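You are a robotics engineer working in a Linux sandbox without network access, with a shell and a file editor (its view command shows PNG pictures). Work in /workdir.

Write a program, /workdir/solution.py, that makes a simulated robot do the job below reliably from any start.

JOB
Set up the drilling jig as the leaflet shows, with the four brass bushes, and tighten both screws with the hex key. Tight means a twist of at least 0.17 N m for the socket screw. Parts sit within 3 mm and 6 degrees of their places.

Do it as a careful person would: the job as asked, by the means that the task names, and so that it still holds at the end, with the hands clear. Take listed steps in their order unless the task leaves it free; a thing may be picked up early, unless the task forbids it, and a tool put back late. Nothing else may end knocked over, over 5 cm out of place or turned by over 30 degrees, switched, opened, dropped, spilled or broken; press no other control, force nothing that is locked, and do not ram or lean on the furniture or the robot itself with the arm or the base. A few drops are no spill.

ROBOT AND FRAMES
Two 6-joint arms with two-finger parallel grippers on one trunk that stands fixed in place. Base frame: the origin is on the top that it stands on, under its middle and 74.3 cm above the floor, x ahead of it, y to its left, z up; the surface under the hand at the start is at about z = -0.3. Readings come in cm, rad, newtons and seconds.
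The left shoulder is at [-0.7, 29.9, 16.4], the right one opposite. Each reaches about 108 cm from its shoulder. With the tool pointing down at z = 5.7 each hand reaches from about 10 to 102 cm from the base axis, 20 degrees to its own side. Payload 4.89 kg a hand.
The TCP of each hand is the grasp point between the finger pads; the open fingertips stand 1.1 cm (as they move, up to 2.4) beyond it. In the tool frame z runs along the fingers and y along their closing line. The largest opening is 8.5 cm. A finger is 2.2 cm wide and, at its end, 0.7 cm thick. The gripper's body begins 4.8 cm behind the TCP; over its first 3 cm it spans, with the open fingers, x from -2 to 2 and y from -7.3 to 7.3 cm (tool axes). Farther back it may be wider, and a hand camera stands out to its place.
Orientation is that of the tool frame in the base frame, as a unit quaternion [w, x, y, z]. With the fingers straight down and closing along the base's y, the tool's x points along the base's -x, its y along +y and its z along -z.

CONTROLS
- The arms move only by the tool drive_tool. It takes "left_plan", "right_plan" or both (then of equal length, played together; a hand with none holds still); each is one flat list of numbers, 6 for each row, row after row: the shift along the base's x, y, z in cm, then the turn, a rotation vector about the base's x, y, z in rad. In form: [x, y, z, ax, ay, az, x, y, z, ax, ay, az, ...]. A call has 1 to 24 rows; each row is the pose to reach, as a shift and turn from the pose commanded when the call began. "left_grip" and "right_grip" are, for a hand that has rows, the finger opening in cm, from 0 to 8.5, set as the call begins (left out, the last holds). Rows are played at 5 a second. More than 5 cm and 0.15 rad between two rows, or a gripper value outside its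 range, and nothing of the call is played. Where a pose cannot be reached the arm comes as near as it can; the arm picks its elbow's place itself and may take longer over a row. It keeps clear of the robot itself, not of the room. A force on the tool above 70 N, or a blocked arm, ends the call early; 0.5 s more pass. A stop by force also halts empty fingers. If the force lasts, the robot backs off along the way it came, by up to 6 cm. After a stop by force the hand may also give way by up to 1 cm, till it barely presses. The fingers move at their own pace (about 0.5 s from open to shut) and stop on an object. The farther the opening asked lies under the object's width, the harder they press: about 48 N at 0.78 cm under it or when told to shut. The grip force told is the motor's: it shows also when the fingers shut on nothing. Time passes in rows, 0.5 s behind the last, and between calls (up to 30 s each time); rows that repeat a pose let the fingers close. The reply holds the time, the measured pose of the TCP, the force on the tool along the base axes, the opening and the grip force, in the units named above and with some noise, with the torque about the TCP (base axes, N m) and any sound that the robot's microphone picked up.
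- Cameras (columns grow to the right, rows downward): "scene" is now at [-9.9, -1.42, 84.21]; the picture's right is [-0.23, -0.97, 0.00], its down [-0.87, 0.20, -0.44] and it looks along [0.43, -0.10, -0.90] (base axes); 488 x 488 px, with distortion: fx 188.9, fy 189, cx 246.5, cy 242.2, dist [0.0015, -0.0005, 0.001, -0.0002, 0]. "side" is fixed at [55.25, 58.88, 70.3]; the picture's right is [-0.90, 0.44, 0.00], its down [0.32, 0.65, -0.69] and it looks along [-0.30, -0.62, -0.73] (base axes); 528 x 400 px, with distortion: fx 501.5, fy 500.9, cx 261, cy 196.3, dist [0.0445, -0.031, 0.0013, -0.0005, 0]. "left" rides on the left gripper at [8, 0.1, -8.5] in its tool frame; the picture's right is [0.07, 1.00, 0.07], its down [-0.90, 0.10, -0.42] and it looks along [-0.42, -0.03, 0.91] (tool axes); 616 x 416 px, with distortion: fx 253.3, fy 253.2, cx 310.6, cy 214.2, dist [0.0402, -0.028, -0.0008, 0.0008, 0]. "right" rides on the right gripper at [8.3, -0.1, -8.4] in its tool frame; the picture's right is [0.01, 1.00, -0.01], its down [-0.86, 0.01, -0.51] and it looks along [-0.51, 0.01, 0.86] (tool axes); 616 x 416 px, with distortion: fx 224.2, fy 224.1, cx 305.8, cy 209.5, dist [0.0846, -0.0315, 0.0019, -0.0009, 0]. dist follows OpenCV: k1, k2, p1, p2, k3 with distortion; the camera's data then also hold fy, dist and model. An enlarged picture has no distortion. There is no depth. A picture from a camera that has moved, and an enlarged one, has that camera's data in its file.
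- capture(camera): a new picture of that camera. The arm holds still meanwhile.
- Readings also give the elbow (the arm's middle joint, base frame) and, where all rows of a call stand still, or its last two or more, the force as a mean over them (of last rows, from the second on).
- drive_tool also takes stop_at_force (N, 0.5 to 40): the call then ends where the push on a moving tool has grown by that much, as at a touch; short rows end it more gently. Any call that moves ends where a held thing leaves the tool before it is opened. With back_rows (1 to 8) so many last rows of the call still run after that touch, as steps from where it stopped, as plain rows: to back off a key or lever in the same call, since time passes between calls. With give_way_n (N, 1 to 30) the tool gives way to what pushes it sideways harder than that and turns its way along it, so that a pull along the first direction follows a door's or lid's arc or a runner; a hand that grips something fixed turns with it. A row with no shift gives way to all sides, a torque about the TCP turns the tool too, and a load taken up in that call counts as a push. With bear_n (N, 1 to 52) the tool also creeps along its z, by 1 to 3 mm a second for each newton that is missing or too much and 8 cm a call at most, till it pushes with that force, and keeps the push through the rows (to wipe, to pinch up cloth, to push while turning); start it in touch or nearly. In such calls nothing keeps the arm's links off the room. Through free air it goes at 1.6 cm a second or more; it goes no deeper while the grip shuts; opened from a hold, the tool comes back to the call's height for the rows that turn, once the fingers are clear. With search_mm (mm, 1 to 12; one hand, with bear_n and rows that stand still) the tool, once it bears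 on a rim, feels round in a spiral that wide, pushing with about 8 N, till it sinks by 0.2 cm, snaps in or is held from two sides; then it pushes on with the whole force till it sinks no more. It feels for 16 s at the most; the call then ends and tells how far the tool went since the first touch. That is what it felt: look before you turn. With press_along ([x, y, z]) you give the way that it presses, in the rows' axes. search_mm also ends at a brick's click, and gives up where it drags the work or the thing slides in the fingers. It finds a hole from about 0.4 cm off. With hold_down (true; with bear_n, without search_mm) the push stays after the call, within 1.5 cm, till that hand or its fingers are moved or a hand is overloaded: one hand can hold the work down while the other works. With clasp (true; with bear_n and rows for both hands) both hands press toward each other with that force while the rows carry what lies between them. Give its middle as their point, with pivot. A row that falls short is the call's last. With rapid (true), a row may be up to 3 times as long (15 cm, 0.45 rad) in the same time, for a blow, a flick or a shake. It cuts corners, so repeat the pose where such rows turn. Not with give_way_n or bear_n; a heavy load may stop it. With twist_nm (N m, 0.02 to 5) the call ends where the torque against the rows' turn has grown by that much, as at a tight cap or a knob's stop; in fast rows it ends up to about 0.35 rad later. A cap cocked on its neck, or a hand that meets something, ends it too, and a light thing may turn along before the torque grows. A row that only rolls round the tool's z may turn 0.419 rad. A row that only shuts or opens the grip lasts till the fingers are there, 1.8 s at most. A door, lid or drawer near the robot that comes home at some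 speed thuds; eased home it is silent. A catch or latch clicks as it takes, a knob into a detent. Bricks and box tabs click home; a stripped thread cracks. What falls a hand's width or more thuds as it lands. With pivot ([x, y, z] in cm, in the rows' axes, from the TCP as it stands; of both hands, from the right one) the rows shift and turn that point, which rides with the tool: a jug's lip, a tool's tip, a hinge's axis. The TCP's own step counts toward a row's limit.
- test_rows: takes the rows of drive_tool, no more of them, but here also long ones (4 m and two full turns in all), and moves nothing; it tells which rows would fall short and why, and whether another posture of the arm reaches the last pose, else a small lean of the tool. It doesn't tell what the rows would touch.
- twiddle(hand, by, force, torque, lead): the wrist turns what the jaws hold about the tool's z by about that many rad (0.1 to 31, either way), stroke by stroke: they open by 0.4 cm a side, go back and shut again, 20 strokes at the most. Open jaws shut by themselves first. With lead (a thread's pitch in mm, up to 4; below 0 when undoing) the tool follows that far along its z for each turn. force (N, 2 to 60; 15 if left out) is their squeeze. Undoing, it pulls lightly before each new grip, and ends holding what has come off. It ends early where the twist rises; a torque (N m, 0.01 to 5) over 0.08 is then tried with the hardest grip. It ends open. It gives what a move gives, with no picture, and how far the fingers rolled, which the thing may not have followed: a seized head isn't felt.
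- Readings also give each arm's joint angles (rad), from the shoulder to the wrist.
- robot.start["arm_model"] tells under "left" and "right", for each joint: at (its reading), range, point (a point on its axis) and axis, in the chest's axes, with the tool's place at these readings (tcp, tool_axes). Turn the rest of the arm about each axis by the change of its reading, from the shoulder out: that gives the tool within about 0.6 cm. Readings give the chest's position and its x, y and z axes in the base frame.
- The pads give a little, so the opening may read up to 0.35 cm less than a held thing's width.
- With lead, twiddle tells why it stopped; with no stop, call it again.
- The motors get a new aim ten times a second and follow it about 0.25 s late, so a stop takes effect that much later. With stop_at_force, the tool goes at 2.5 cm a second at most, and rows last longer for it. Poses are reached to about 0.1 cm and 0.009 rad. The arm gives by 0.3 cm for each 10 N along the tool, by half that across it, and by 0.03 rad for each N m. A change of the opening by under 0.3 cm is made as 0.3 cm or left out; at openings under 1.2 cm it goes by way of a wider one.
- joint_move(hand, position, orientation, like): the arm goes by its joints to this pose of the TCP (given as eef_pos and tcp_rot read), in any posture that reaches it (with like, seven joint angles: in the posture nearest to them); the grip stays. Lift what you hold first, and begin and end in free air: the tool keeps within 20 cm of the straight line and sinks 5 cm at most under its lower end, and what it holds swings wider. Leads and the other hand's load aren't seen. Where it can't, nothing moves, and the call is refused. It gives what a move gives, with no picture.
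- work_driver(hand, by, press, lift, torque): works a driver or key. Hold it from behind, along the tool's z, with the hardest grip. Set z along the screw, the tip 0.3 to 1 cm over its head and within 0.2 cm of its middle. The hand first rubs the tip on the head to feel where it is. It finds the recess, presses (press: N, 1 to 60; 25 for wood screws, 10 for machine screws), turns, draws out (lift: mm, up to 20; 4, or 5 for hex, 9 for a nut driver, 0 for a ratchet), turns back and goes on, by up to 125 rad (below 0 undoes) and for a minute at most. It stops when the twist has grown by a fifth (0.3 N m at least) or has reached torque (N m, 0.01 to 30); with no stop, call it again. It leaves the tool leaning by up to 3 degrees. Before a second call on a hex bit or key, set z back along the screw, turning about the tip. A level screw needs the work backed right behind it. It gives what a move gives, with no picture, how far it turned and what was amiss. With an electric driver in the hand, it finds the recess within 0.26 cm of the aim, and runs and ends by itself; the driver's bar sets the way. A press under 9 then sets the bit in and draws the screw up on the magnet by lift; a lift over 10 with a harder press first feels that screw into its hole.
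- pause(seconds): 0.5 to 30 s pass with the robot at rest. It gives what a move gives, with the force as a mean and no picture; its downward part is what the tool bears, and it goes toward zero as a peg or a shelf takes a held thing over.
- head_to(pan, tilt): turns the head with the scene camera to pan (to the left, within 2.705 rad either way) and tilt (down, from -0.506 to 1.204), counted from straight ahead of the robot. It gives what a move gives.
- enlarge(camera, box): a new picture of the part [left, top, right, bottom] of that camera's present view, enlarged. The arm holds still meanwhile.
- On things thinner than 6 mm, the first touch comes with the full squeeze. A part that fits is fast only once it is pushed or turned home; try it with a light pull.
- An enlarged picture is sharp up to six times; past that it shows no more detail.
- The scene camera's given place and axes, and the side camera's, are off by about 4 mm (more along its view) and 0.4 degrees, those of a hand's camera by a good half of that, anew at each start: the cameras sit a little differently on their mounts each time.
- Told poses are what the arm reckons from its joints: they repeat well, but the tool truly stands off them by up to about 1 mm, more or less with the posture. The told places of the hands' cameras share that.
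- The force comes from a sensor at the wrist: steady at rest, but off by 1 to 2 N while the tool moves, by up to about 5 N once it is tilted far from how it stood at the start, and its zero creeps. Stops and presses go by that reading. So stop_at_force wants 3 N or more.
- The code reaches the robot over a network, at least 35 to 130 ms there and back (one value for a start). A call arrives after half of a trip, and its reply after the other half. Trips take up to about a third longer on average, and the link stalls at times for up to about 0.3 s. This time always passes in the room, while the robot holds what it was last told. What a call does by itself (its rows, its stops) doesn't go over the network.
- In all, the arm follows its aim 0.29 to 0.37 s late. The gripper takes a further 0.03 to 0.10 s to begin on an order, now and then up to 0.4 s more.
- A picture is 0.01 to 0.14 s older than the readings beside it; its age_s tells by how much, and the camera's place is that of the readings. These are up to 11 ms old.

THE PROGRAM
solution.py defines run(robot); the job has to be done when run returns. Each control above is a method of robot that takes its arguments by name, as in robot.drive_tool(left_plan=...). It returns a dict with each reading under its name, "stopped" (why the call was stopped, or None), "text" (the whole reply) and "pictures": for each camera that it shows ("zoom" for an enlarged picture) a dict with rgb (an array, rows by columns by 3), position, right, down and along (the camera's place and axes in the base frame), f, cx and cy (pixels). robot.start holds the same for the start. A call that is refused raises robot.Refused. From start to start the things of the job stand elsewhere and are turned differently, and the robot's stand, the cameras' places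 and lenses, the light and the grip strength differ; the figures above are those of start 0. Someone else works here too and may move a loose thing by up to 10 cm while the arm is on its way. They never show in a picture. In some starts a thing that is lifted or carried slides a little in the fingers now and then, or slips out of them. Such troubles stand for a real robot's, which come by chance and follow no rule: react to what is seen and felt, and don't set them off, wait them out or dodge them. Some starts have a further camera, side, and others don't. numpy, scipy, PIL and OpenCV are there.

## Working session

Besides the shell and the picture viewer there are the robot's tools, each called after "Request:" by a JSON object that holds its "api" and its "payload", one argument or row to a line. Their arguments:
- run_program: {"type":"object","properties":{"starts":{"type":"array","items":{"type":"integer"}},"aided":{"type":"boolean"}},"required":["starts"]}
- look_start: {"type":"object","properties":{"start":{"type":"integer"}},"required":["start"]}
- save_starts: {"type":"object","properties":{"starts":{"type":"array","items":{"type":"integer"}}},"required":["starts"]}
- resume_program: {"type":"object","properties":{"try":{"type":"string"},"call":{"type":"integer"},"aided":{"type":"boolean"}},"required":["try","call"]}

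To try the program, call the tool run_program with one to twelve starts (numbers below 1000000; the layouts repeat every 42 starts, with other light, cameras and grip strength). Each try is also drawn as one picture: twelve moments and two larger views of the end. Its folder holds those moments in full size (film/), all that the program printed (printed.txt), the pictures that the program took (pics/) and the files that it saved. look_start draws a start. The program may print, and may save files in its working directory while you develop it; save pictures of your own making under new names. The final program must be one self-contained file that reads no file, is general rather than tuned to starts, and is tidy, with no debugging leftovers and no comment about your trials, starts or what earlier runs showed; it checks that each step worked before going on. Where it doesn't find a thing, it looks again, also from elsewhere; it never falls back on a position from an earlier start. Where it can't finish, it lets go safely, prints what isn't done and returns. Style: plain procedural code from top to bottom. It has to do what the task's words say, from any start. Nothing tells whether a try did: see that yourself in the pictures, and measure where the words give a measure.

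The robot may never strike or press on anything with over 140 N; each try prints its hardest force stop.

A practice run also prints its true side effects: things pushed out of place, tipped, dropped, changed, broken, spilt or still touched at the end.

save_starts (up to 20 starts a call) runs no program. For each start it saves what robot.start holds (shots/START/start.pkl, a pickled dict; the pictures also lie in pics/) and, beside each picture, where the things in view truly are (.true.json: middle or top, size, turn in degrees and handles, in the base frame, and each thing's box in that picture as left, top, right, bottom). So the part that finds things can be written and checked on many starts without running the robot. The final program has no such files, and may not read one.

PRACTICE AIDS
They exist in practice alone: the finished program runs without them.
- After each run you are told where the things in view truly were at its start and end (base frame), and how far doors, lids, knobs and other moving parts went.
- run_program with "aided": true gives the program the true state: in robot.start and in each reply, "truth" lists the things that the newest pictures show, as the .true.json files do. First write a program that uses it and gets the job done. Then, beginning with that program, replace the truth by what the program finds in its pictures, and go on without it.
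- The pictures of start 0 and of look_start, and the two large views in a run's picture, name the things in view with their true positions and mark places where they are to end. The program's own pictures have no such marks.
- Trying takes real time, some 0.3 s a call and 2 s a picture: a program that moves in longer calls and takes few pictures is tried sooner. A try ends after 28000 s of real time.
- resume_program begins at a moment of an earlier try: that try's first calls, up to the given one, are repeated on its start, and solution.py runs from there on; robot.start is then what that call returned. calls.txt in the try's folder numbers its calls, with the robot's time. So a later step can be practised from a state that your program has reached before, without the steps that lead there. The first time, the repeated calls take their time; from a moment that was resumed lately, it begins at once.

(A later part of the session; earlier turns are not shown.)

```bash
cd /workdir && ls && wc -l src/*.py && cat build.sh sm.sh lg.sh && cat src/d_arm.py src/f_moving.py
```

```text
bs.pkl
bs.py
build.sh
col.pkl
dev.py
ds.py
ed.py
exp
floor.py
hard.pkl
held.py
kt.py
lg.sh
lib.py
mos.py
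pics
probe2.pkl
runs
shots
sm.sh
solution.py
src
start0
survey.py
survey2.py
t.py
t2.py
t3.py
t4.py
topmaps.py
wd.py
  101 src/a_geometry.py
  122 src/b_shapes.py
  201 src/c_vision.py
  184 src/d_arm.py
  201 src/e_finding.py
  105 src/f_moving.py
  241 src/g_looking.py
  186 src/h_grasps.py
  231 src/i_handling.py
  215 src/z_run.py
 1787 total
#!/bin/bash
# usage: build.sh [extra files] ; with no argument builds the final program
cd /workdir; cat src/*.py "$@" > solution.py; python3 -c "import ast;ast.parse(open('solution.py').read())"
#!/bin/bash
for d in /workdir/runs/$1*; do echo "# $(basename $d)"; grep -a "^\[[0-9]*\] \(TROUBLE\|==\|Traceback\)\|work_driver\|left the tool.*F \[" $d/log.txt | sed "s/ *\* work_driver.*} t [0-9.]*/ WD/; s/{'turned': \([-0-9.]*\).*/\1/; s/the twist has grown/TIGHT/; s/the bit has found no recess/NOREC/; s/ *\* drive_tool.*left the tool.*/ SLIP/; s/stopped in row.*hand)://; s/== //; s/install //; s/TROUBLE/!/" | cut -c1-60 | tr -d '[' | tr ']\n' ':;' | sed 's/  */ /g' | sed "s#[0-9]*: \(bush\|stop\|free_hand\|park\|get_bearings\);##g" | cut -c1-1100; echo; done
#!/bin/bash
# lg.sh run from to [pattern-to-drop]
awk -F'[][]' -v a=$2 -v b=$3 '/^\[/{k=($2>=a&&$2<=b)} k' /workdir/runs/$1/log.txt | grep -v "colour\|stock" | grep -v "${4:-@@@}" | sed "s/{'hand.*0.3}//; s/stopped in row//; s/drive_tool//; s/'stop_at_force': //; s/  */ /g" | cut -c1-${W:-170}
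# ---------------------------------------------------------------- the arms

SHOULDER = np.array([6.0, -42.0, 16.4])
MIRROR = {"right": np.array([1, 1, 1]), "left": np.array([1, -1, 1])}
UPPER_ARM, FOREARM, WRIST_OFFSET, WRIST_LINK, TOOL_LENGTH = 42.5, 39.2, 13.4, 10.0, 24.2
JOINT_LOW = np.array([-2.9, -1.55, 0.25, -1.08, 0.35, -2.98])
JOINT_HIGH = np.array([2.9, 1.85, 2.75, 4.68, 2.65, 2.98])
WORKING_BEND = 0.4
JOINT_LEVERS = np.array([60, 60, 50, 30, 25, 12])
PARKED = np.array([1.57, 0.04, 0.33, 1.9, 2.41, 0.0])
UPRIGHT = np.array([0, 0, 0.37, 0.37, np.pi / 2, 0])
MAST = [peg(0, 0, -2, 8, 9.5), box((-2, 0, 8.5), (17, 5.5, 3)), capsule((0, 0, 10), (-13, 0, 78), 2.2)]
FEET = [peg(6, y, *part) for y in (-42, 42) for part in ((-2, 4, 15.5), (4, 23, 13))]
BASE_PLATES = [box((6, y, -1), (20, 20, 2)) for y in (-42, 42)]
HEAD = capsule((-13, -4, 84), (-13, 4, 84), 9)
BODY_GAP = 3.3
LINK_RADII = np.array([6, 5, 5.5, 3.8, 4, 4, 4, 4])
LINK_BALLS = np.array([3, 10, 3, 12, 4, 4, 3, 3])


def arm_links(hand, q):
    """The tool's poses and the ends of the links, for rows of joint angles."""
    q = np.atleast_2d(q).T[:, :, None]
    out = np.cos(q[0]) * X + np.sin(q[0]) * Y
    side = np.cross(UP, out)
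    pitch = q[1] + q[2] - q[3]
    upper, fore, link, normal = (np.sin(a) * out + np.cos(a) * UP for a in (q[1], q[1] + q[2], pitch + np.pi / 2, pitch))
    z = side * np.cos(q[4]) - normal * np.sin(q[4])
    x = -link * np.cos(q[5]) - np.cross(z, link) * np.sin(q[5])
    elbow = SHOULDER + 0.7 * side + UPPER_ARM * upper
    first = elbow + FOREARM * fore
    second = first + (WRIST_OFFSET - 0.7) * side
    wrist = second + WRIST_LINK * link
    ends = [(SHOULDER + 3.8 * side, SHOULDER + 15.8 * side), (SHOULDER + 13.8 * side, SHOULDER + 13.8 * side + 40 * upper),
            (elbow + 2 * side, elbow + 14 * side), (elbow, first), (first - 2 * side, second),
            (second - link, wrist + link), (wrist - 2 * z, wrist + 6 * z), (wrist + 8 * z, wrist + 15 * z)]
    x, z, tcp = (v * MIRROR[hand] for v in (x, z, wrist + TOOL_LENGTH * z))
    T = np.tile(np.eye(4), (len(tcp), 1, 1))
    T[:, :3] = np.stack([x, np.cross(z, x), z, tcp], 2)
    return T, np.array(ends).transpose(2, 0, 1, 3) * MIRROR[hand]


def joints_for(hand, T):
    """Joint angles for tool poses; not a number where a pose is out of reach."""
    T = np.reshape(T, (-1, 4, 4))
    x, z, tcp = (T[:, :3, k] * MIRROR[hand] for k in (0, 2, 3))
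    wrist = tcp - TOOL_LENGTH * z - SHOULDER
    with np.errstate(invalid="ignore"):
        radial = np.sqrt(wrist[:, 0] ** 2 + wrist[:, 1] ** 2 - WRIST_OFFSET ** 2)
        swing = np.arctan2(wrist[:, 1], wrist[:, 0]) - np.arctan2(WRIST_OFFSET, radial)
        out = np.outer(np.cos(swing), X) + np.outer(np.sin(swing), Y)
        pitch = np.arctan2(-(z * out).sum(1), -z[:, 2])
        link = np.cos(pitch)[:, None] * out - np.outer(np.sin(pitch), UP)
        r, h = radial - WRIST_LINK * np.cos(pitch), wrist[:, 2] + WRIST_LINK * np.sin(pitch)
        bend = np.arccos((r * r + h * h - UPPER_ARM ** 2 - FOREARM ** 2) / (2 * UPPER_ARM * FOREARM))
        lean = np.arctan2(r, h) - np.arctan2(FOREARM * np.sin(bend), UPPER_ARM + FOREARM * np.cos(bend))
        q = np.stack([swing, lean, bend, (lean + bend - pitch + 1.3) % (2 * np.pi) - 1.3, np.arccos((z * np.cross(UP, out)).sum(1)),
                      np.arctan2(-(x * np.cross(z, link)).sum(1), -(x * link).sum(1))], 1)
    q[~(np.all((q > JOINT_LOW) & (q < JOINT_HIGH), 1) & (radial > 8))] = np.nan
    return q


def fingertip(opening):
    """How far the fingertips stand beyond the TCP."""
    return np.sqrt(5.75 ** 2 - (opening / 2 - 0.55) ** 2) - 3.3


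def hand_balls(opening):
    """The gripper and its camera as rows of centre and radius in the tool frame."""
    tip, half = fingertip(opening), opening / 2
    finger = [(x, half + 0.72, tip - 0.75 - z, 0.72) for x in (-0.42, 0.42) for z in (0, 0.8, 1.6, 2.4)]
    finger += [(x, half + y, tip - 0.1, 0.1) for x in (-1.02, 1.02) for y in (0.1, 0.7)]
    finger += [(0, half + 1.3, tip - 4.6, 1.6), (0, half / 2 + 2.6, tip - 7, 2.5), (0, half / 4 + 4.6, -8, 2.5)]
    finger = np.array(finger)
    return np.vstack([finger, finger * [1, -1, 1, 1], [(0, 0, -7.5, 3), (5.5, 0, -11.5, 2), (8.7, 0, -9.5, 2.8)]])


def thing_balls(thing):
    balls = []
    for solid in solids_of(thing):
        half = solid.half + solid.pad
        radius = half[0] if solid.round else half.min()
        spans = [np.linspace(-h, h, int(1.6 + 1.6 * h / radius)) for h in np.maximum(half - radius, 0)]
        balls += [(*apply(solid.T, p), radius) for p in itertools.product(*spans)]
    return np.array(balls)


def arm_solids(hand, q):
    T, ends = arm_links(hand, q)
    hand = box((2.5, 0, -5), (16, 15, 15))
    return [capsule(a, b, r) for (a, b), r in zip(ends[0], LINK_RADII)] + [hand._replace(T=T[0] @ hand.T)]


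def finger_solids(arm):
    tip, half = fingertip(arm.opening), arm.opening / 2
    parts = [part for side in (-1, 1) for part in (box((0, side * (half + 0.75), tip - 2), (2.3, 1.6, 4.1)),
                                                   box((0, side * (half + 1.5), tip - 7), (3.4, 3.6, 6.4)))]
    return [part._replace(T=arm.T @ part.T) for part in parts + [box((0, 0, -9), (4, 15, 8.4))]]


def gaps_to(solids, centres, radii):
    """For rows of balls, the distance of each from the nearest solid (6 at the most)."""
    gaps = np.full(centres.shape[:2], 6.0)
    middle = centres.mean(0)
    spread = norm(centres - middle, axis=2).max(0) + radii + 6
    for solid in solids:
        near = distance(solid, middle) < spread
        if near.any():
            gaps[:, near] = np.minimum(gaps[:, near], distance(solid, centres[:, near]) - radii[near])
    return gaps


def clearance(world, arm, q, balls, spare=(), close_work=False):
    """For each row of joint angles, how far the arm and the balls that ride on its tool keep off everything.

    The other arm is taken as parked. In close work a small gap at the fingertips counts as a large one.
    """
    result = np.full(len(q), -9.0)
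    valid = ~np.isnan(q[:, 0])
    if not valid.any():
        return result
    T, ends = arm_links(arm.hand, q[valid])
    links = np.concatenate([np.linspace(ends[:, k, 0], ends[:, k, 1], n, axis=1) for k, n in enumerate(LINK_BALLS)], 1)
    centres = np.concatenate([links, balls[:, :3] @ T[:, :3, :3].transpose(0, 2, 1) + T[:, None, :3, 3]], 1)
    radii = np.r_[np.repeat(LINK_RADII, LINK_BALLS), balls[:, 3]]
    link = np.repeat(np.arange(9), [*LINK_BALLS, len(balls)])
    outer, large = link >= 3, radii > 1.2
    weight = np.where(close_work & ~large, 6, 1)
    parked = arm_solids(HANDS[arm.hand == "left"], PARKED)
    gaps = [gaps_to(world.room + MAST + solids_around(world, arm.held, *spare), centres, radii) * weight,
            (centres[:, :, 2] - radii - world.floor) * weight ** 2,
            3 * (gaps_to(FEET, centres[:, outer], radii[outer]) - np.where(large[outer], BODY_GAP, 0.7 * BODY_GAP)),
            3 * (gaps_to([HEAD] + parked, centres, radii) - BODY_GAP)]
    for near, far, gap in ((link <= 1, large & (link >= 5), 4), (link == 3, large & (link >= 7), 2.5)):
        apart = norm(centres[:, near, None] - centres[:, None, far], axis=3) - radii[near, None] - radii[far]
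        gaps.append(3 * (apart.min(1) - gap))
    result[valid] = np.hstack(gaps).min(1)
    return result


def route(world, arm, goal, balls):
    """Joint waypoints from where the arm is to the goal, clear of everything; None if there are none."""
    ends = np.array([arm.q, goal])
    poses = arm_links(arm.hand, ends)[0]
    needed = np.minimum(clearance(world, arm, ends, balls) - 0.2, 2.5)

    def is_clear(a, b):
        q = np.linspace(a, b, int(norm((b - a) * JOINT_LEVERS) / 1.5) + 2)
        from_ends = norm((q[:, None] - ends) * JOINT_LEVERS, axis=2)
        inside = q[np.all((q > JOINT_LOW) & (q < JOINT_HIGH), 1)]
        same_posture = np.all(np.abs(joints_for(arm.hand, arm_links(arm.hand, inside)[0]) - inside) < 0.01)
        return same_posture and np.all(clearance(world, arm, q, balls) > np.minimum((needed + 0.05 * from_ends).min(1), 2.5))

    if is_clear(*ends):
        return ends
    above = joints_for(arm.hand, [raised(T, h) for T in poses for h in (6, 14, 26, 40)])
    share, detour = world.random.random((400, 1)), world.random.uniform(0.1, 1.1, (400, 1))
    lift = np.nan_to_num(above[[3, 7]] - ends) / 2
    between = (ends[0] + detour * lift[0]) * share + (goal + detour * lift[1]) * (1 - share) + detour * world.random.normal(0, 0.45, (400, 6))
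    swung = [(swing, *q[1:]) for swing in (*ends[:, 0], 0, 0.7) for q in (UPRIGHT, PARKED)]
    extra = np.vstack([above, swung, *arm.trail[-12:], np.clip(between, JOINT_LOW + 0.05, JOINT_HIGH - 0.05)])
    nodes = np.vstack([ends, extra[clearance(world, arm, extra, balls) > min(needed.min() + 1, 2.5)][:100]])
    cost = norm((nodes[:, None] - nodes) * JOINT_LEVERS, axis=2) ** 1.2 + 40
    if arm.held:
        cost += np.maximum(arm_links(arm.hand, nodes)[0][:, 2, 3] - poses[:, 2, 3].max(), 0) ** 2 / 2
    checked = set()
    for _ in range(400):
        length, following = dijkstra(cost, indices=1, return_predecessors=True)
        if np.isinf(length[0]):
            break
        path = [0]
        while path[-1] != 1:
            a, b = path[-1], following[path[-1]]
            if (a, b) not in checked and not is_clear(nodes[a], nodes[b]):
                cost[a, b] = cost[b, a] = np.inf
                cost[[a, b]] += 15
                break
            checked.add((a, b))
            path.append(b)
        else:
            return nodes[path]
    return None


# ---------------------------------------------------------------- moving

class Trouble(Exception):
    """A step did not go as expected; looking again and repeating it may help."""


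def read(world, reply):
    for arm in world.arms:
        w, *xyz = reply[arm.hand + "_tcp_rot"]
        arm.T = pose(reply[arm.hand + "_eef_pos"], Rotation.from_quat([*xyz, w]).as_rotvec())
        arm.q = np.delete(reply[arm.hand + "_joint angles"], 2)
        arm.opening = min(reply[arm.hand + "_opening"], 8.5)
        arm.twist = reply[arm.hand + "_torque"][2]
        if arm.held:
            arm.held.T = arm.T @ arm.grip
    return reply


def plan_for(arm, poses):
    return {arm.hand + "_plan": np.concatenate([step_between(arm.aim, T) for T in poses]).tolist()}


def drive(world, arm, poses, **options):
    """Plays poses as rows. Rows count from the pose last commanded, so that is kept track of as the arm's aim."""
    reply = read(world, world.robot.drive_tool(**plan_for(arm, poses), **options))
    miss = step_between(poses[-1], arm.T)
    arrived = not reply["stopped"] and "bear_n" not in options and norm(miss) < 0.15
    arm.aim = stepped(poses[-1], miss / 4) if arrived else arm.T
    return reply


def straight(A, B, stride=2.0):
    step = step_between(A, B)
    count = min(int(max(norm(step[:3]) / stride, norm(step[3:]) / 0.1)) + 1, 23)
    return [stepped(A, step * k / count) for k in range(1, count + 1)]


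def follow(world, arm, poses):
    for first in range(0, len(poses), 23):
        part = poses[first:first + 23]
        verdict = world.robot.test_rows(**plan_for(arm, part))["text"]
        if "fall short" in verdict:
            raise Trouble(verdict)
        reply = drive(world, arm, part + part[-1:])
        if reply["stopped"] or norm(step_between(arm.T, part[-1])) > 1:
            raise Trouble(reply["stopped"] or "the arm fell short")


def shift_to(world, arm, T):
    follow(world, arm, straight(arm.T, T))


def feel_to(world, arm, T, force=8, stride=0.5):
    """Goes straight to a pose but stops at a touch; tells whether it got there."""
    return not drive(world, arm, straight(arm.T, T, stride), stop_at_force=force)["stopped"]


def set_fingers(world, arm, opening):
    drive(world, arm, [arm.aim] * 3, **{arm.hand + "_grip": float(np.clip(opening, 0, 8.5))})


def joint_rows(hand, waypoints, pace=1.0):
    rows = []
    for a, b in zip(waypoints, waypoints[1:]):
        T = arm_links(hand, np.linspace(a, b, 31))[0]
        steps = np.array([step_between(A, B) for A, B in zip(T, T[1:])])
        count = int(30 / pace * max(norm(steps[:, :3], axis=1).max() / 4, norm(steps[:, 3:], axis=1).max() / 0.125)) + 1
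        rows += list(arm_links(hand, np.linspace(a, b, count + 1)[1:])[0])
    return rows


def load_balls(thing, grip):
    return thing_balls(new_thing(thing.kind, grip, thing.scale))


def tool_balls(arm):
    return np.vstack([hand_balls(arm.opening)] + ([load_balls(arm.held, arm.grip)] if arm.held else []))


def travel(world, arm, q):
    """Takes an arm to a posture by a clear way, slowly if it carries something."""
    for _ in range(0 if np.isnan(q).any() else 4):
        waypoints = route(world, arm, q, tool_balls(arm))
        if waypoints is not None:
            arm.trail += list(waypoints[1:])
            return follow(world, arm, joint_rows(arm.hand, waypoints, 0.55 if arm.held else 1))
    raise Trouble("no clear way for the arm")


def fold_up(world, arm):
    """Takes an arm up over its own foot, before anything is known about the room."""
    upright = np.r_[arm.q[0], UPRIGHT[1:5], arm.q[5]]
    inward = np.r_[max(arm.q[0], 0.2), upright[1:5], 0]
    folded = np.r_[max(arm.q[0], 0.7), PARKED[1:]]
    lifted = raised(arm.T, 8)
    follow(world, arm, straight(arm.T, lifted, 4) + straight(lifted, arm_links(arm.hand, upright)[0][0], 4)
           + joint_rows(arm.hand, [upright, inward, folded, PARKED]))


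def park(world, *arms):
    for arm in arms:
        if np.abs(arm.q - PARKED).max() > 0.1:
            travel(world, arm, PARKED)
```

```bash
cd /workdir && cat src/g_looking.py src/h_grasps.py
```

```text
# ---------------------------------------------------------------- looking

def scene_view(world, picture):
    robot = MAST + FEET + [solid for arm in world.arms for solid in arm_solids(arm.hand, arm.q)]
    return new_view(picture, screens=robot)


def sharp_picture(world, wide):
    """The middle of the table as one picture, put together from enlarged parts of the scene camera's view."""
    lens, size = wide.lens, np.array(wide.rgb.shape[1::-1])
    corners = np.clip(project(lens, wide.T, world.middle + [(x, y, 0) for x in (-32, 30) for y in (-58, 58)]), 0, size)
    tile = size * max(int(np.ceil(size[0] / 6)), int(lens["f"] * size[0] / 1000)) // size[0]
    count = np.minimum(np.ceil(np.ptp(corners, axis=0) / tile - 0.3), size // tile).astype(int)
    first = np.clip((corners.min(0) + corners.max(0) - count * tile) / 2, 0, size - count * tile).astype(int)
    whole = None
    for index in map(np.array, np.ndindex(*count)):
        part = world.robot.enlarge(camera="scene", box=np.r_[first + tile * index, first + tile * (index + 1)].tolist())["pictures"]["zoom"]
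        height, width, _ = part["rgb"].shape
        whole = whole or dict(part, rgb=np.tile(part["rgb"], (count[1], count[0], 1)))
        (left, top), k = index * (width, height), whole["f"] / part["f"]
        warp = np.array([[k, 0, whole["cx"] - left - k * part["cx"]], [0, k, whole["cy"] - top - k * part["cy"]]])
        whole["rgb"][top:top + height, left:left + width] = cv2.warpAffine(part["rgb"], warp, (width, height), borderMode=cv2.BORDER_REPLICATE)
    return whole


def hand_view(world, arm, centre=None, radius=99):
    """A picture from a hand's camera, enlarged round the given place."""
    size = np.array(arm.lens["rgb"].shape[1::-1])
    camera = arm.T @ arm.camera
    share = 1 if centre is None else max(2 * radius * arm.lens["f"] / max(apply(inv(camera), centre)[2], 5) / size[1], 1 / 5)
    if share > 0.9:
        picture = world.robot.capture(camera=arm.hand)["pictures"][arm.hand]
    else:
        corner = np.clip(project(arm.lens, camera, centre) - share * size / 2, 0, (1 - share) * size)
        picture = world.robot.enlarge(camera=arm.hand, box=np.r_[corner, corner + share * size].astype(int).tolist())["pictures"]["zoom"]
    return new_view(picture, arm.mount, finger_solids(arm) + MAST + FEET + BASE_PLATES)


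def viewpoints(world, arm, targets, span, lean=0.5):
    """Clear postures in which the hand's camera faces a target from about the given distance, and its poses there."""
    turns = Rotation.from_euler("zxy", world.random.uniform(-1, 1, (len(targets), 3)) * [np.pi, lean, lean] + [0, 0, np.pi])
    poses = np.tile(np.eye(4), (len(targets), 1, 1))
    poses[:, :3, :3] = turns.as_matrix()
    poses[:, :3, 3] = targets - turns.apply(apply(arm.camera, np.outer(span * world.random.uniform(1, 1.3, len(targets)), (0, -0.1, 1))))
    q = joints_for(arm.hand, poses)
    clear = clearance(world, arm, q, tool_balls(arm)) > 3
    return q[clear], poses[clear] @ arm.camera


def good_viewpoints(world, arm, thing, span):
    q, cameras = viewpoints(world, arm, np.tile(thing.T[:3, 3], (500, 1)), span)
    points = thing_balls(thing)[:, :3]
    points = points[::len(points) // 20 + 1] + 0.7 * UP
    screens = solids_around(world, thing) + MAST + FEET
    screens = [solid for solid in screens if distance(solid, thing.T[:3, 3]) < span]
    shown = np.array([1 - hidden(points, camera[:3, 3], screens).mean() for camera in cameras[:120]])
    if thing.kind == "screw" and not thing.seat:
        shown *= norm(np.cross(unit(cameras[:120, :3, 3] - thing.T[:3, 3]), thing.T[:3, 2]), axis=1) ** 3
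    good = np.flatnonzero(shown > max(0.8 * shown.max(initial=0), 0.3))
    return q[good], cameras[good]


def calibrate(world, arm):
    """Finds how the hand's camera sits on its mount by looking at one large thing from near and far and all sides.

    The first time, this also gives the size of the parts and the height of the table.
    """
    large = [thing for thing in world.things if thing.kind in ("jig", "plate", "fence", "holder")]
    for thing in sorted(large, key=lambda thing: (not (thing.kind == "plate" and thing.seat), thing is not world.jig)):
        stations = [good_viewpoints(world, arm, thing, span) for span in (32, 16)]
        if min(len(q) for q, _ in stations) >= 8:
            break
    else:
        raise Trouble(f"the {arm.hand} hand reaches nothing to check its camera on")
    first = not any(other.calibrated for other in world.arms)
    screens, views = solids_around(world, thing), []
    arm.mount = np.eye(4)
    for q, cameras in stations * 4:
        change = norm(cameras[:, None, :3, :3] - [view.T[:3, :3] for view in views or [arm]], axis=(2, 3))
        travel(world, arm, q[np.argmax(change.min(1) - 3 * np.maximum(change[:, -1] - 1.3, 0))])
        views.append(hand_view(world, arm, thing.T[:3, 3], 12))
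        if len(views) == 1:
            model = resting(thing.kind, world.scale, thing.T[2, 3] - RESTS[thing.kind][0][0] * world.scale)
            found = max(fit(thing, views, [0.5, 0.5, 0.05, 0, 0, 0.03], screens, reach=0.5),
                        *matches(model, views[0], thing.T[:3, 3], (11, 11), screens, size_play=0.03), key=merit)
            found.scale = world.scale
        found = fit(found, views, [0.5, 0.5, 0.4 if first else 0.05, 0, 0, 0.03], screens, reach=0.5, size_play=0.02 * first, mount_play=1)
        arm.mount = arm.mount @ found.mount
        for view in views:
            view.T = view.T @ found.mount
            view.eye = view.T[:3, 3]
    log("   cal", brief(found), "%.4f" % found.scale, step_between(np.eye(4), arm.mount) * [1, 1, 1, 57, 57, 57])
    if found.match < 0.5:
        raise Trouble(f"the {arm.hand} camera's pictures don't agree")
    thing.T, arm.calibrated = found.T, True
    if first:
        floor = found.T[2, 3] - RESTS[thing.kind][0][0] * found.scale
        for other in world.things:
            if other.kind != "leaflet":
                other.T, other.scale = other.T if other is thing else raised(other.T, floor - world.floor), found.scale
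        world.scale, world.floor = found.scale, floor


def make_ready(world, arm):
    park(world, *(other for other in world.arms if other is not arm))
    world.arms.sort(key=lambda other: other is not arm)
    if not arm.calibrated:
        calibrate(world, arm)


def look_at(world, thing, span=20):
    """Brings a hand's camera to where it sees the thing well, and tells which arm that is."""
    for arm in world.arms:
        q, _ = good_viewpoints(world, arm, thing, span)
        if len(q) >= 3:
            make_ready(world, arm)
            travel(world, arm, q[np.argmin(norm((q - arm.q) * JOINT_LEVERS, axis=1))])
            return arm
    forget(world, thing)
    raise Trouble(f"no hand can look at the {thing.kind}")


def move_thing(world, thing, T):
    thing.T = T
    for other in world.things:
        if other.seat and other.seat.support is thing and thing.kind == "holder":
            other.T = seat_pose(other.seat)


def add_thing(world, thing):
    world.things.append(thing)
    world.room[2:] = [solid for solid in world.room[2:] if distance(solid, thing.T[:3, 3]) > -1 or solid.half[:2].max() > extent(thing) + 2]
    if thing.kind == "holder" and not any(other.kind == "key" for other in world.things):
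        world.things.append(seated("key", *seats_on(thing, "key")))
    return thing


def forget(world, thing):
    if thing in world.things:
        world.last_seen[thing.kind] = thing.T[:3, 3]
    world.things = [other for other in world.things if other is not thing and not (other.seat and other.seat.support is thing)]


def refresh(world, view, things):
    """Checks in a picture that loose things are still where they were, and follows those that have been moved."""
    for thing in things:
        found = fit(thing, [view], [0.3, 0.3, 0.03, 0, 0, 0.05], solids_around(world, thing), reach=0.25)
        if found.seen < 0.45 or norm(thing.T[:3, 3] - view.eye) > 38:
            continue
        if evidence(found, view) < CERTAIN:
            found = next(iter(credible([found] + find(world, thing.kind, view, thing.T[:3, 3], (12, 12), [thing])[:1], view)), None)
        if found:
            twin = SHAPES[thing.kind].turns == 2 and found.T[:3, 0] @ thing.T[:3, 0] < 0
            move_thing(world, thing, found.T @ spin(np.pi * twin))
            thing.seat = found.seat
        else:
            forget(world, thing)


def loose_things(world, *kinds):
    held = [arm.held for arm in world.arms]
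    return [t for t in world.things if t.kind not in ("jig", "leaflet") and not t.seat and t not in held and (not kinds or t.kind in kinds)]


def examine(world, thing):
    """Makes sure from close by what a thing is and how it lies."""
    view = hand_view(world, look_at(world, thing, 14 + extent(thing)), thing.T[:3, 3], extent(thing) + 2)
    least = CERTAIN if thing.kind == "screw" else CERTAIN / 2
    unmoved = fit(thing, [view], [0.3, 0.3, 0.03, 0, 0, 0.05], solids_around(world, thing), reach=0.25)
    for found in credible([unmoved] + find(world, thing.kind, view, thing.T[:3, 3], (3, 3), [thing]), view):
        if found.seat or evidence(found, view) > least:
            move_thing(world, thing, found.T)
            thing.seat = found.seat
            return thing
    forget(world, thing)
    raise Trouble(f"the {thing.kind} is not where it was seen")


def search_by_hand(world, kind, looks):
    """Goes over the table with the hands' cameras, first where the scene camera can't see."""
    cells = grid_over(world.middle, (34, 66), 2).reshape(-1, 3) + (world.floor + 0.5) * UP
    screens = solids_around(world) + MAST + FEET + world.room
    cells = cells[np.min([distance(solid, cells) for solid in screens], 0) > 0.6]
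    behind_leaflet = hidden(cells, world.overview.eye, [s for t in world.things if t.kind == "leaflet" for s in solids_of(t)])
    unseen = ~in_sight(world.overview, cells, solids_around(world) + BASE_PLATES, 1.5) & ~behind_leaflet
    doubt = np.where(unseen, 1, 0.06) * np.exp(-(norm(cells - world.jig.T[:3, 3], axis=1) / 55) ** 4)
    if kind in world.last_seen:
        doubt += 5 * np.exp(-(norm((cells - world.last_seen.pop(kind))[:, :2], axis=1) / 12) ** 2)
    for _ in range(looks):
        options = []
        for rank, arm in enumerate(world.arms):
            q, cameras = viewpoints(world, arm, world.random.choice(cells, 200, p=doubt / doubt.sum()), 30)
            for posture, camera in zip(q[:25], cameras):
                pixels = project(arm.lens, camera, cells)
                shown = np.all(np.abs(pixels - (arm.lens["cx"], arm.lens["cy"] - 0.1 * arm.lens["f"])) < np.array([0.55, 0.33]) * arm.lens["f"], 1)
                shown[shown] = ~hidden(cells[shown], camera[:3, 3], screens, 0.5) & (norm(cells[shown] - camera[:3, 3], axis=1) < 45)
                options.append((doubt[shown].sum() / (1 + rank), arm, posture, shown))
        _, arm, posture, shown = max(options, key=lambda option: option[0])
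        make_ready(world, arm)
        try:
            travel(world, arm, posture)
        except Trouble:
            continue
        view = hand_view(world, arm, apply(arm.T @ arm.camera, (0, -3, 30)), 14 if kind in ("screw", "bush", "stop") else 99)
        guesses = []
        for rough in find(world, kind, view, cells[shown].mean(0), (26, 26))[:3]:
            enlarged = hand_view(world, arm, rough.T[:3, 3], extent(rough) + 2)
            guesses += credible(find(world, kind, enlarged, rough.T[:3, 3], (3, 3)), enlarged, CERTAIN / 3)[:1]
        for guess in guesses:
            with contextlib.suppress(Trouble):
                return examine(world, guess)
        doubt[shown] *= 0.1
    raise Trouble(f"no {kind} is to be seen")


def survey(world):
    """Finds the leaflets, the jig, the loose things and the walls with the scene camera."""
    at_start = scene_view(world, world.robot.start["pictures"]["scene"])
    for arm in world.arms:
        fold_up(world, arm)
    wide = scene_view(world, world.robot.capture(camera="scene")["pictures"]["scene"])
    world.middle = np.array([28, wide.eye[1] - wide.T[1, 2] * wide.eye[2] / wide.T[2, 2], 0])
    boards = [board for scale in np.arange(0.98, 1.15, 0.03) for board in
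              matches(resting("leaflet", scale, world.floor), wide, world.middle + (28, 25, 0), (25, 85), [], 6, 0.03, np.arange(-2.2, -0.9, 0.06))]
    world.things = apart([board for board in sorted(boards, key=merit, reverse=True) if merit(board) > 0.7], 30)
    world.overview = scene_view(world, sharp_picture(world, wide))
    world.jig = max((jig for scale in (0.945, 1, 1.055) for jig in
                     matches(resting("jig", scale, world.floor), world.overview, world.middle, (24, 48), solids_around(world), 4, 0.03)), key=merit)
    if evidence(world.jig, world.overview) < 0:
        raise Trouble("the jig is not to be seen")
    world.scale = world.jig.scale
    world.things.append(world.jig)
    for kind in ("holder", "plate", "fence", "stop"):
        for thing in (find_on_table(world, kind, world.overview, world.middle, (32, 64))
                      or find_on_table(world, kind, at_start, world.middle, (32, 64)))[:1]:
            add_thing(world, thing)
    world.room = [table_edge(world, [wide, at_start], heading) for heading in (0, np.pi / 2)]
    world.room += clutter(world, wide)
    world.things += find_on_table(world, "screw", world.overview, world.middle, (32, 64), least=CERTAIN / 1.5)[:2]


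# ---------------------------------------------------------------- planning grasps

# point: what comes between the pads. reach: how far below it the fingers go. cost: how much worse than the best grip.
Grip = namedtuple("Grip", "point axis width reach cost")

AWKWARD = 5
ALL_ROUND = [apply(spin(a), Y) for a in np.arange(6) * np.pi / 6]
GRIPS = {
    "fence": [Grip(x * X, Y, 3.2, 0.42, abs(x) / 3) for x in range(-8, 9, 2)],
    "plate": [Grip(x * X, Y, 5.6, 0.38, abs(x) / 3) for x in range(-6, 7, 2)],
    "stop": [Grip(y * Y, X, 2.2, 0.5, abs(y) / 3) for y in (0, -1.4, 1.4)] + [Grip(0 * X, Y, 5.6, 0.5, 0.6)],
    "screw": [Grip(1.7 * UP, axis, 1.3, 0.5, 0) for axis in ALL_ROUND],
    "bush": [Grip(0.7 * UP, axis, 1.6, 0.45, 0) for axis in ALL_ROUND],
    "key": [Grip(4.5 * UP, X, 7.2, 2.8, 0)],
}

# Further grips, for things that have fallen into a corner or lean on something.
RESCUE_GRIPS = {
    "fence": [Grip(x * X, Y, 3.2, -0.15, 1) for x in (-8, -4, 0, 4, 8)]
             + [Grip(x * X + y * Y, UP, 1.4, 0.6, abs(x) / 6) for x in (-9, -4, 0, 4, 9) for y in (-1, 1)],
    "plate": [Grip(x * X, Y, 5.6, -0.15, 1) for x in (-7, -3, 0, 3, 7)]
             + [Grip(x * X + y * Y, UP, 1.2, 0.7, abs(x) / 6) for x in (-7, -4, 0, 4, 7) for y in (-2.1, 0, 2.1)],
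    "stop": [Grip(0 * X, X, 2.2, -0.2, 1), Grip(0 * X, Y, 5.6, -0.2, 1)] + [Grip(y * Y, UP, 1.6, 0.4, 1) for y in (-2, 0, 2)],
    "screw": [Grip(z * UP, Y, width, 0.35, 1) for z, width in ((-2.4, 0.8), (-1.6, 0.8), (-0.7, 0.8), (2.6, 1.3))]
             + [Grip(-1.6 * UP, axis, 0.8, 0.3, 1) for axis in ALL_ROUND[1:]]
             + [Grip(y * Y, unit(np.array([0.1, skew, 1])), 4.2, 0.3, 1.5 + abs(y) + abs(skew))
                for skew, aside in ((0, 0.95), (0.2, 0.8), (-0.2, 0.8), (0.4, 0.5), (-0.4, 0.5), (0.6, 0.25), (-0.6, 0.25))
                for y in np.linspace(-aside, aside, 5)],
    "bush": [Grip(z * UP, axis, width, 0.4, 0.7) for z, width in ((0.85, 1.6), (-0.55, 1.0)) for axis in ALL_ROUND] + [Grip(0 * UP, UP, 2.3, 0.3, 1)],
    "key": [Grip(4.5 * UP, X, 7.2, 0.6, 1), Grip(4.5 * UP, Y, 2.0, 1.0, 1), Grip(0.5 * UP, X, 0.66, 0.3, 2)],
}

# How far aslant a thing may be let go on the table, to tip into its usual rest: the lift of its middle, and its turn.
LEANS = {"fence": (1.15, 0.8 * X), "plate": (2.0, 0.8 * X), "stop": (0.8, 0.8 * Y), "bush": (0.5, 0.55 * Y)}


def grasps(thing, grip, tilts, up):
    """Tool poses that take a thing by this grip, leaning from up by each of the tilts about the closing line."""
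    poses = []
    for y in np.outer((1, -1), thing.T[:3, :3] @ grip.axis):
        for tilt in tilts if abs(y[2]) < 0.9 else ():
            z = apply(pose(turn=tilt * y), unit((y @ up) * y - up))
            x = np.cross(y, z)
            reach = grip.reach * thing.scale
            from_edge = min(1.1, 0.5 * reach / (abs(np.sin(tilt)) + 1e-6))
            from_tip = (reach - from_edge * abs(np.sin(tilt))) / np.cos(tilt)
            T = pose(apply(thing.T, grip.point * thing.scale) + np.sign(x[2]) * (1.1 - from_edge) * x
                     - (fingertip(grip.width * thing.scale) - from_tip) * z)
            T[:3, :3] = np.c_[x, y, z]
            poses.append(T)
    return np.reshape(poses, (-1, 4, 4))


def backed(T, share=1.0):
    """The poses from which the tool comes in to, and leaves, the given ones."""
    T = np.array(T)
    T[..., :3, 3] += share * (2 * UP - 5.5 * T[..., :3, 2])
    return T


def seatings(kind, seat):
    """All the poses in which a thing sits properly in a seat; on the table, also those from which it tips into them."""
    turns = [spin(k * np.pi / 12) for k in range(24 if seat.any_turn else 1)]
    turns += [pose(turn=np.pi * axis) for axis in (X, Y, UP) if kind in ("fence", "stop")]
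    up = seat.support.T[2, :3]
    if seat.support.kind == "table" and kind in LEANS and up @ resting(kind, 1, 0).T[2, :3] > 0.9:
        lift, lean = LEANS[kind]
        turns += [pose(lift * up, side * lean) @ T for side in (-1, 1) for T in turns]
    return seat_pose(seat) @ np.array(turns)


def letting_go(thing, seat):
    """Where the fingers let go. If they would meet the support before the thing is down, it slides the last of the way."""
    early = 0.6 if seat.support.kind == "table" else {("screw", "plate"): 1.3, ("bush", "holder"): 0.65}.get((thing.kind, seat.support.kind), 0)
    return seat._replace(place=tuple(seat.place + early * seat.support.T[2, :3]), depth=max(seat.depth - early, 0))


def pose_costs(world, arm, thing, poses, opening, rise):
    """How awkward it is to work with the fingers at each of these poses; infinite where it can't be done."""
    balls = hand_balls(opening)
    gap = np.where(poses[:, 2, 2] < -0.34, 9.0, -9.0)
    for way, close in ((poses, True), (backed(poses, 0.2), True), (backed(poses), False), (raised(poses, rise + 4), False)):
        open_ = gap > 0
        if not open_.any():
            return np.full(len(poses), np.inf)
        q = joints_for(arm.hand, way[open_])
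        gap[open_] = np.minimum(gap[open_], clearance(world, arm, q, balls, [thing], close)) * (q[:, 2] > WORKING_BEND)
    q = joints_for(arm.hand, poses)
    near_limit = np.maximum(0.3 - np.minimum(q - JOINT_LOW, JOINT_HIGH - q), 0).sum(1)
    return np.where(gap > 0, 4 * np.exp(-np.abs(gap) / 0.7) + 3 * near_limit + 1.2 * np.arccos(np.clip(-poses[:, 2, 2], -1, 1)) ** 2, np.inf)


def best_seating(world, arm, thing, held, width, seat):
    """The cheapest way to bring a thing, held in the given way, into a seat: its cost and the tool's pose."""
    poses = seatings(thing.kind, seat) @ inv(held)
    costs = pose_costs(world, arm, thing, poses, width + 0.6, seat.depth)
    if np.isfinite(costs).any():
        above = clearance(world, arm, joints_for(arm.hand, raised(poses, seat.depth + 4)), load_balls(thing, held), [thing])
        costs[above < 0.3] = np.inf
    if thing.kind == "key" and seat.support.kind == "plate":
        costs = np.max([np.roll(costs, k) for k in range(-4, 5)], 0)
    return costs.min(), poses[costs.argmin()]


def grasp_options(world, thing, grips, tilts, up):
    options = []
    for rank, arm in enumerate(world.arms):
        for grip, room in itertools.product(grips, (1.4, 0.6)):
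            poses = grasps(thing, grip, tilts, up)
            width = grip.width * thing.scale
            opening = min(width + room, 8.5)
            costs = pose_costs(world, arm, thing, poses, opening, thing.seat.depth if thing.seat else 0)
            costs += grip.cost + 0.8 * rank + 0.3 / room + 0.5 * np.abs(poses[:, 2, :2]).sum(1) + 0.05 * world.random.random(len(poses))
            costs += sum(2.5 * np.exp(-norm(poses[:, :3, 3] - miss, axis=1) / 2) for miss in world.misses)
            options += [SimpleNamespace(cost=cost, arm=arm, held=inv(T) @ thing.T, width=width, opening=opening)
                        for cost, T in zip(costs, poses) if np.isfinite(cost)]
    return sorted(options, key=lambda option: option.cost)


def choose_grasp(world, thing, seat):
    """The arm and grasp with which a thing can best be taken and brought to a seat; None if there is none."""
    seat = letting_go(thing, seat)
    if thing.kind in ROUND:
        thing.T = thing.T @ spin(np.arctan2(-thing.T[2, 1], 1e-6 - thing.T[2, 0]))
    driving = thing.kind == "key" and seat.support.kind == "plate"
    tilts, up = ([0], thing.T[:3, 2]) if driving else (np.arange(-8, 9) * 0.15, UP)
    best, best_cost = None, np.inf
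    for grips in (GRIPS[thing.kind], RESCUE_GRIPS[thing.kind]):
        for option in grasp_options(world, thing, grips, tilts, up):
            if option.cost + 0.4 > best_cost:
                break
            option.total = option.cost + 1.5 * best_seating(world, option.arm, thing, option.held, option.width, seat)[0]
            if option.total < best_cost:
                best, best_cost = option, option.total
        if best_cost < 4 or seat.support.kind not in ("table", "holder"):
            break
    return best


def extent(thing):
    return norm(thing_balls(thing)[:, :3] - thing.T[:3, 3], axis=1).max() + 1.5


def free_stands(world, thing):
    return [seat for holder in loose_things(world, "holder") for seat in seats_on(holder, thing.kind) if not occupant(world, seat)]


def table_seats(world, thing, ways):
    """Free places on the table where a thing can be laid down in the given ways, the best first."""
    cells = grid_over((32, world.jig.T[1, 3]), (18, 48), 3).reshape(-1, 3) + world.floor * UP
    solids = solids_around(world, thing) + MAST + FEET + BASE_PLATES + world.room
    room = np.min([distance(solid, cells) for solid in solids], 0) - extent(thing)
    stretch = np.min([np.abs(norm(cells - SHOULDER * MIRROR[arm.hand], axis=1) - 55) + 10 * rank for rank, arm in enumerate(world.arms)], 0)
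    order = np.argsort((stretch + norm(cells - thing.T[:3, 3], axis=1)) / 7 - np.minimum(room, 8))
    spots = [new_thing("table", pose(cell), 1) for cell in cells[order][(room > 0)[order] & in_sight(world.overview, cells[order], solids)]]
    return [Seat(new_thing("table", spot.T @ spin(yaw) @ resting(thing.kind, thing.scale, 0, way).T, 1), (0, 0, 0), 0, thing.kind in ROUND)
            for spot in apart(spots, 10)[:6] for way in ways for yaw in np.arange(1 if way and thing.kind == "bush" else 8) * np.pi / 4]


def halfway_seat(world, thing, seat, spots, to_beat):
    """One of the spots, to which a thing can be brought and from which it can be brought on to the seat."""
    actual, best = (thing.T, thing.seat), None
    for spot in spots:
        thing.T, thing.seat = seat_pose(spot), spot
        onward = choose_grasp(world, thing, seat)
        thing.T, thing.seat = actual
        there = onward and onward.total < to_beat and choose_grasp(world, thing, spot)
        if there and there.total + onward.total < to_beat:
            best, to_beat = spot, there.total + onward.total
            if to_beat < there.cost + 3:
                break
    return best


def better_place(world, thing, seat, to_beat):
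    """Where to put a thing next. A bush or the key has to be stood up, and may have to be laid ready for that first."""
    stands = table_seats(world, thing, [1]) if thing.kind == "bush" else []
    stands += [stand._replace(any_turn=True) for stand in free_stands(world, thing)]
    beds = table_seats(world, thing, [0])
    spot = halfway_seat(world, thing, seat, stands or beds, to_beat)
    if spot or np.isfinite(to_beat):
        return spot
    anywhere = (bed for bed in sorted(beds, key=lambda _: world.random.random()) if choose_grasp(world, thing, bed))
    return (stands and halfway_seat(world, thing, stands[0], beds, to_beat)) or next(anywhere, None)
```

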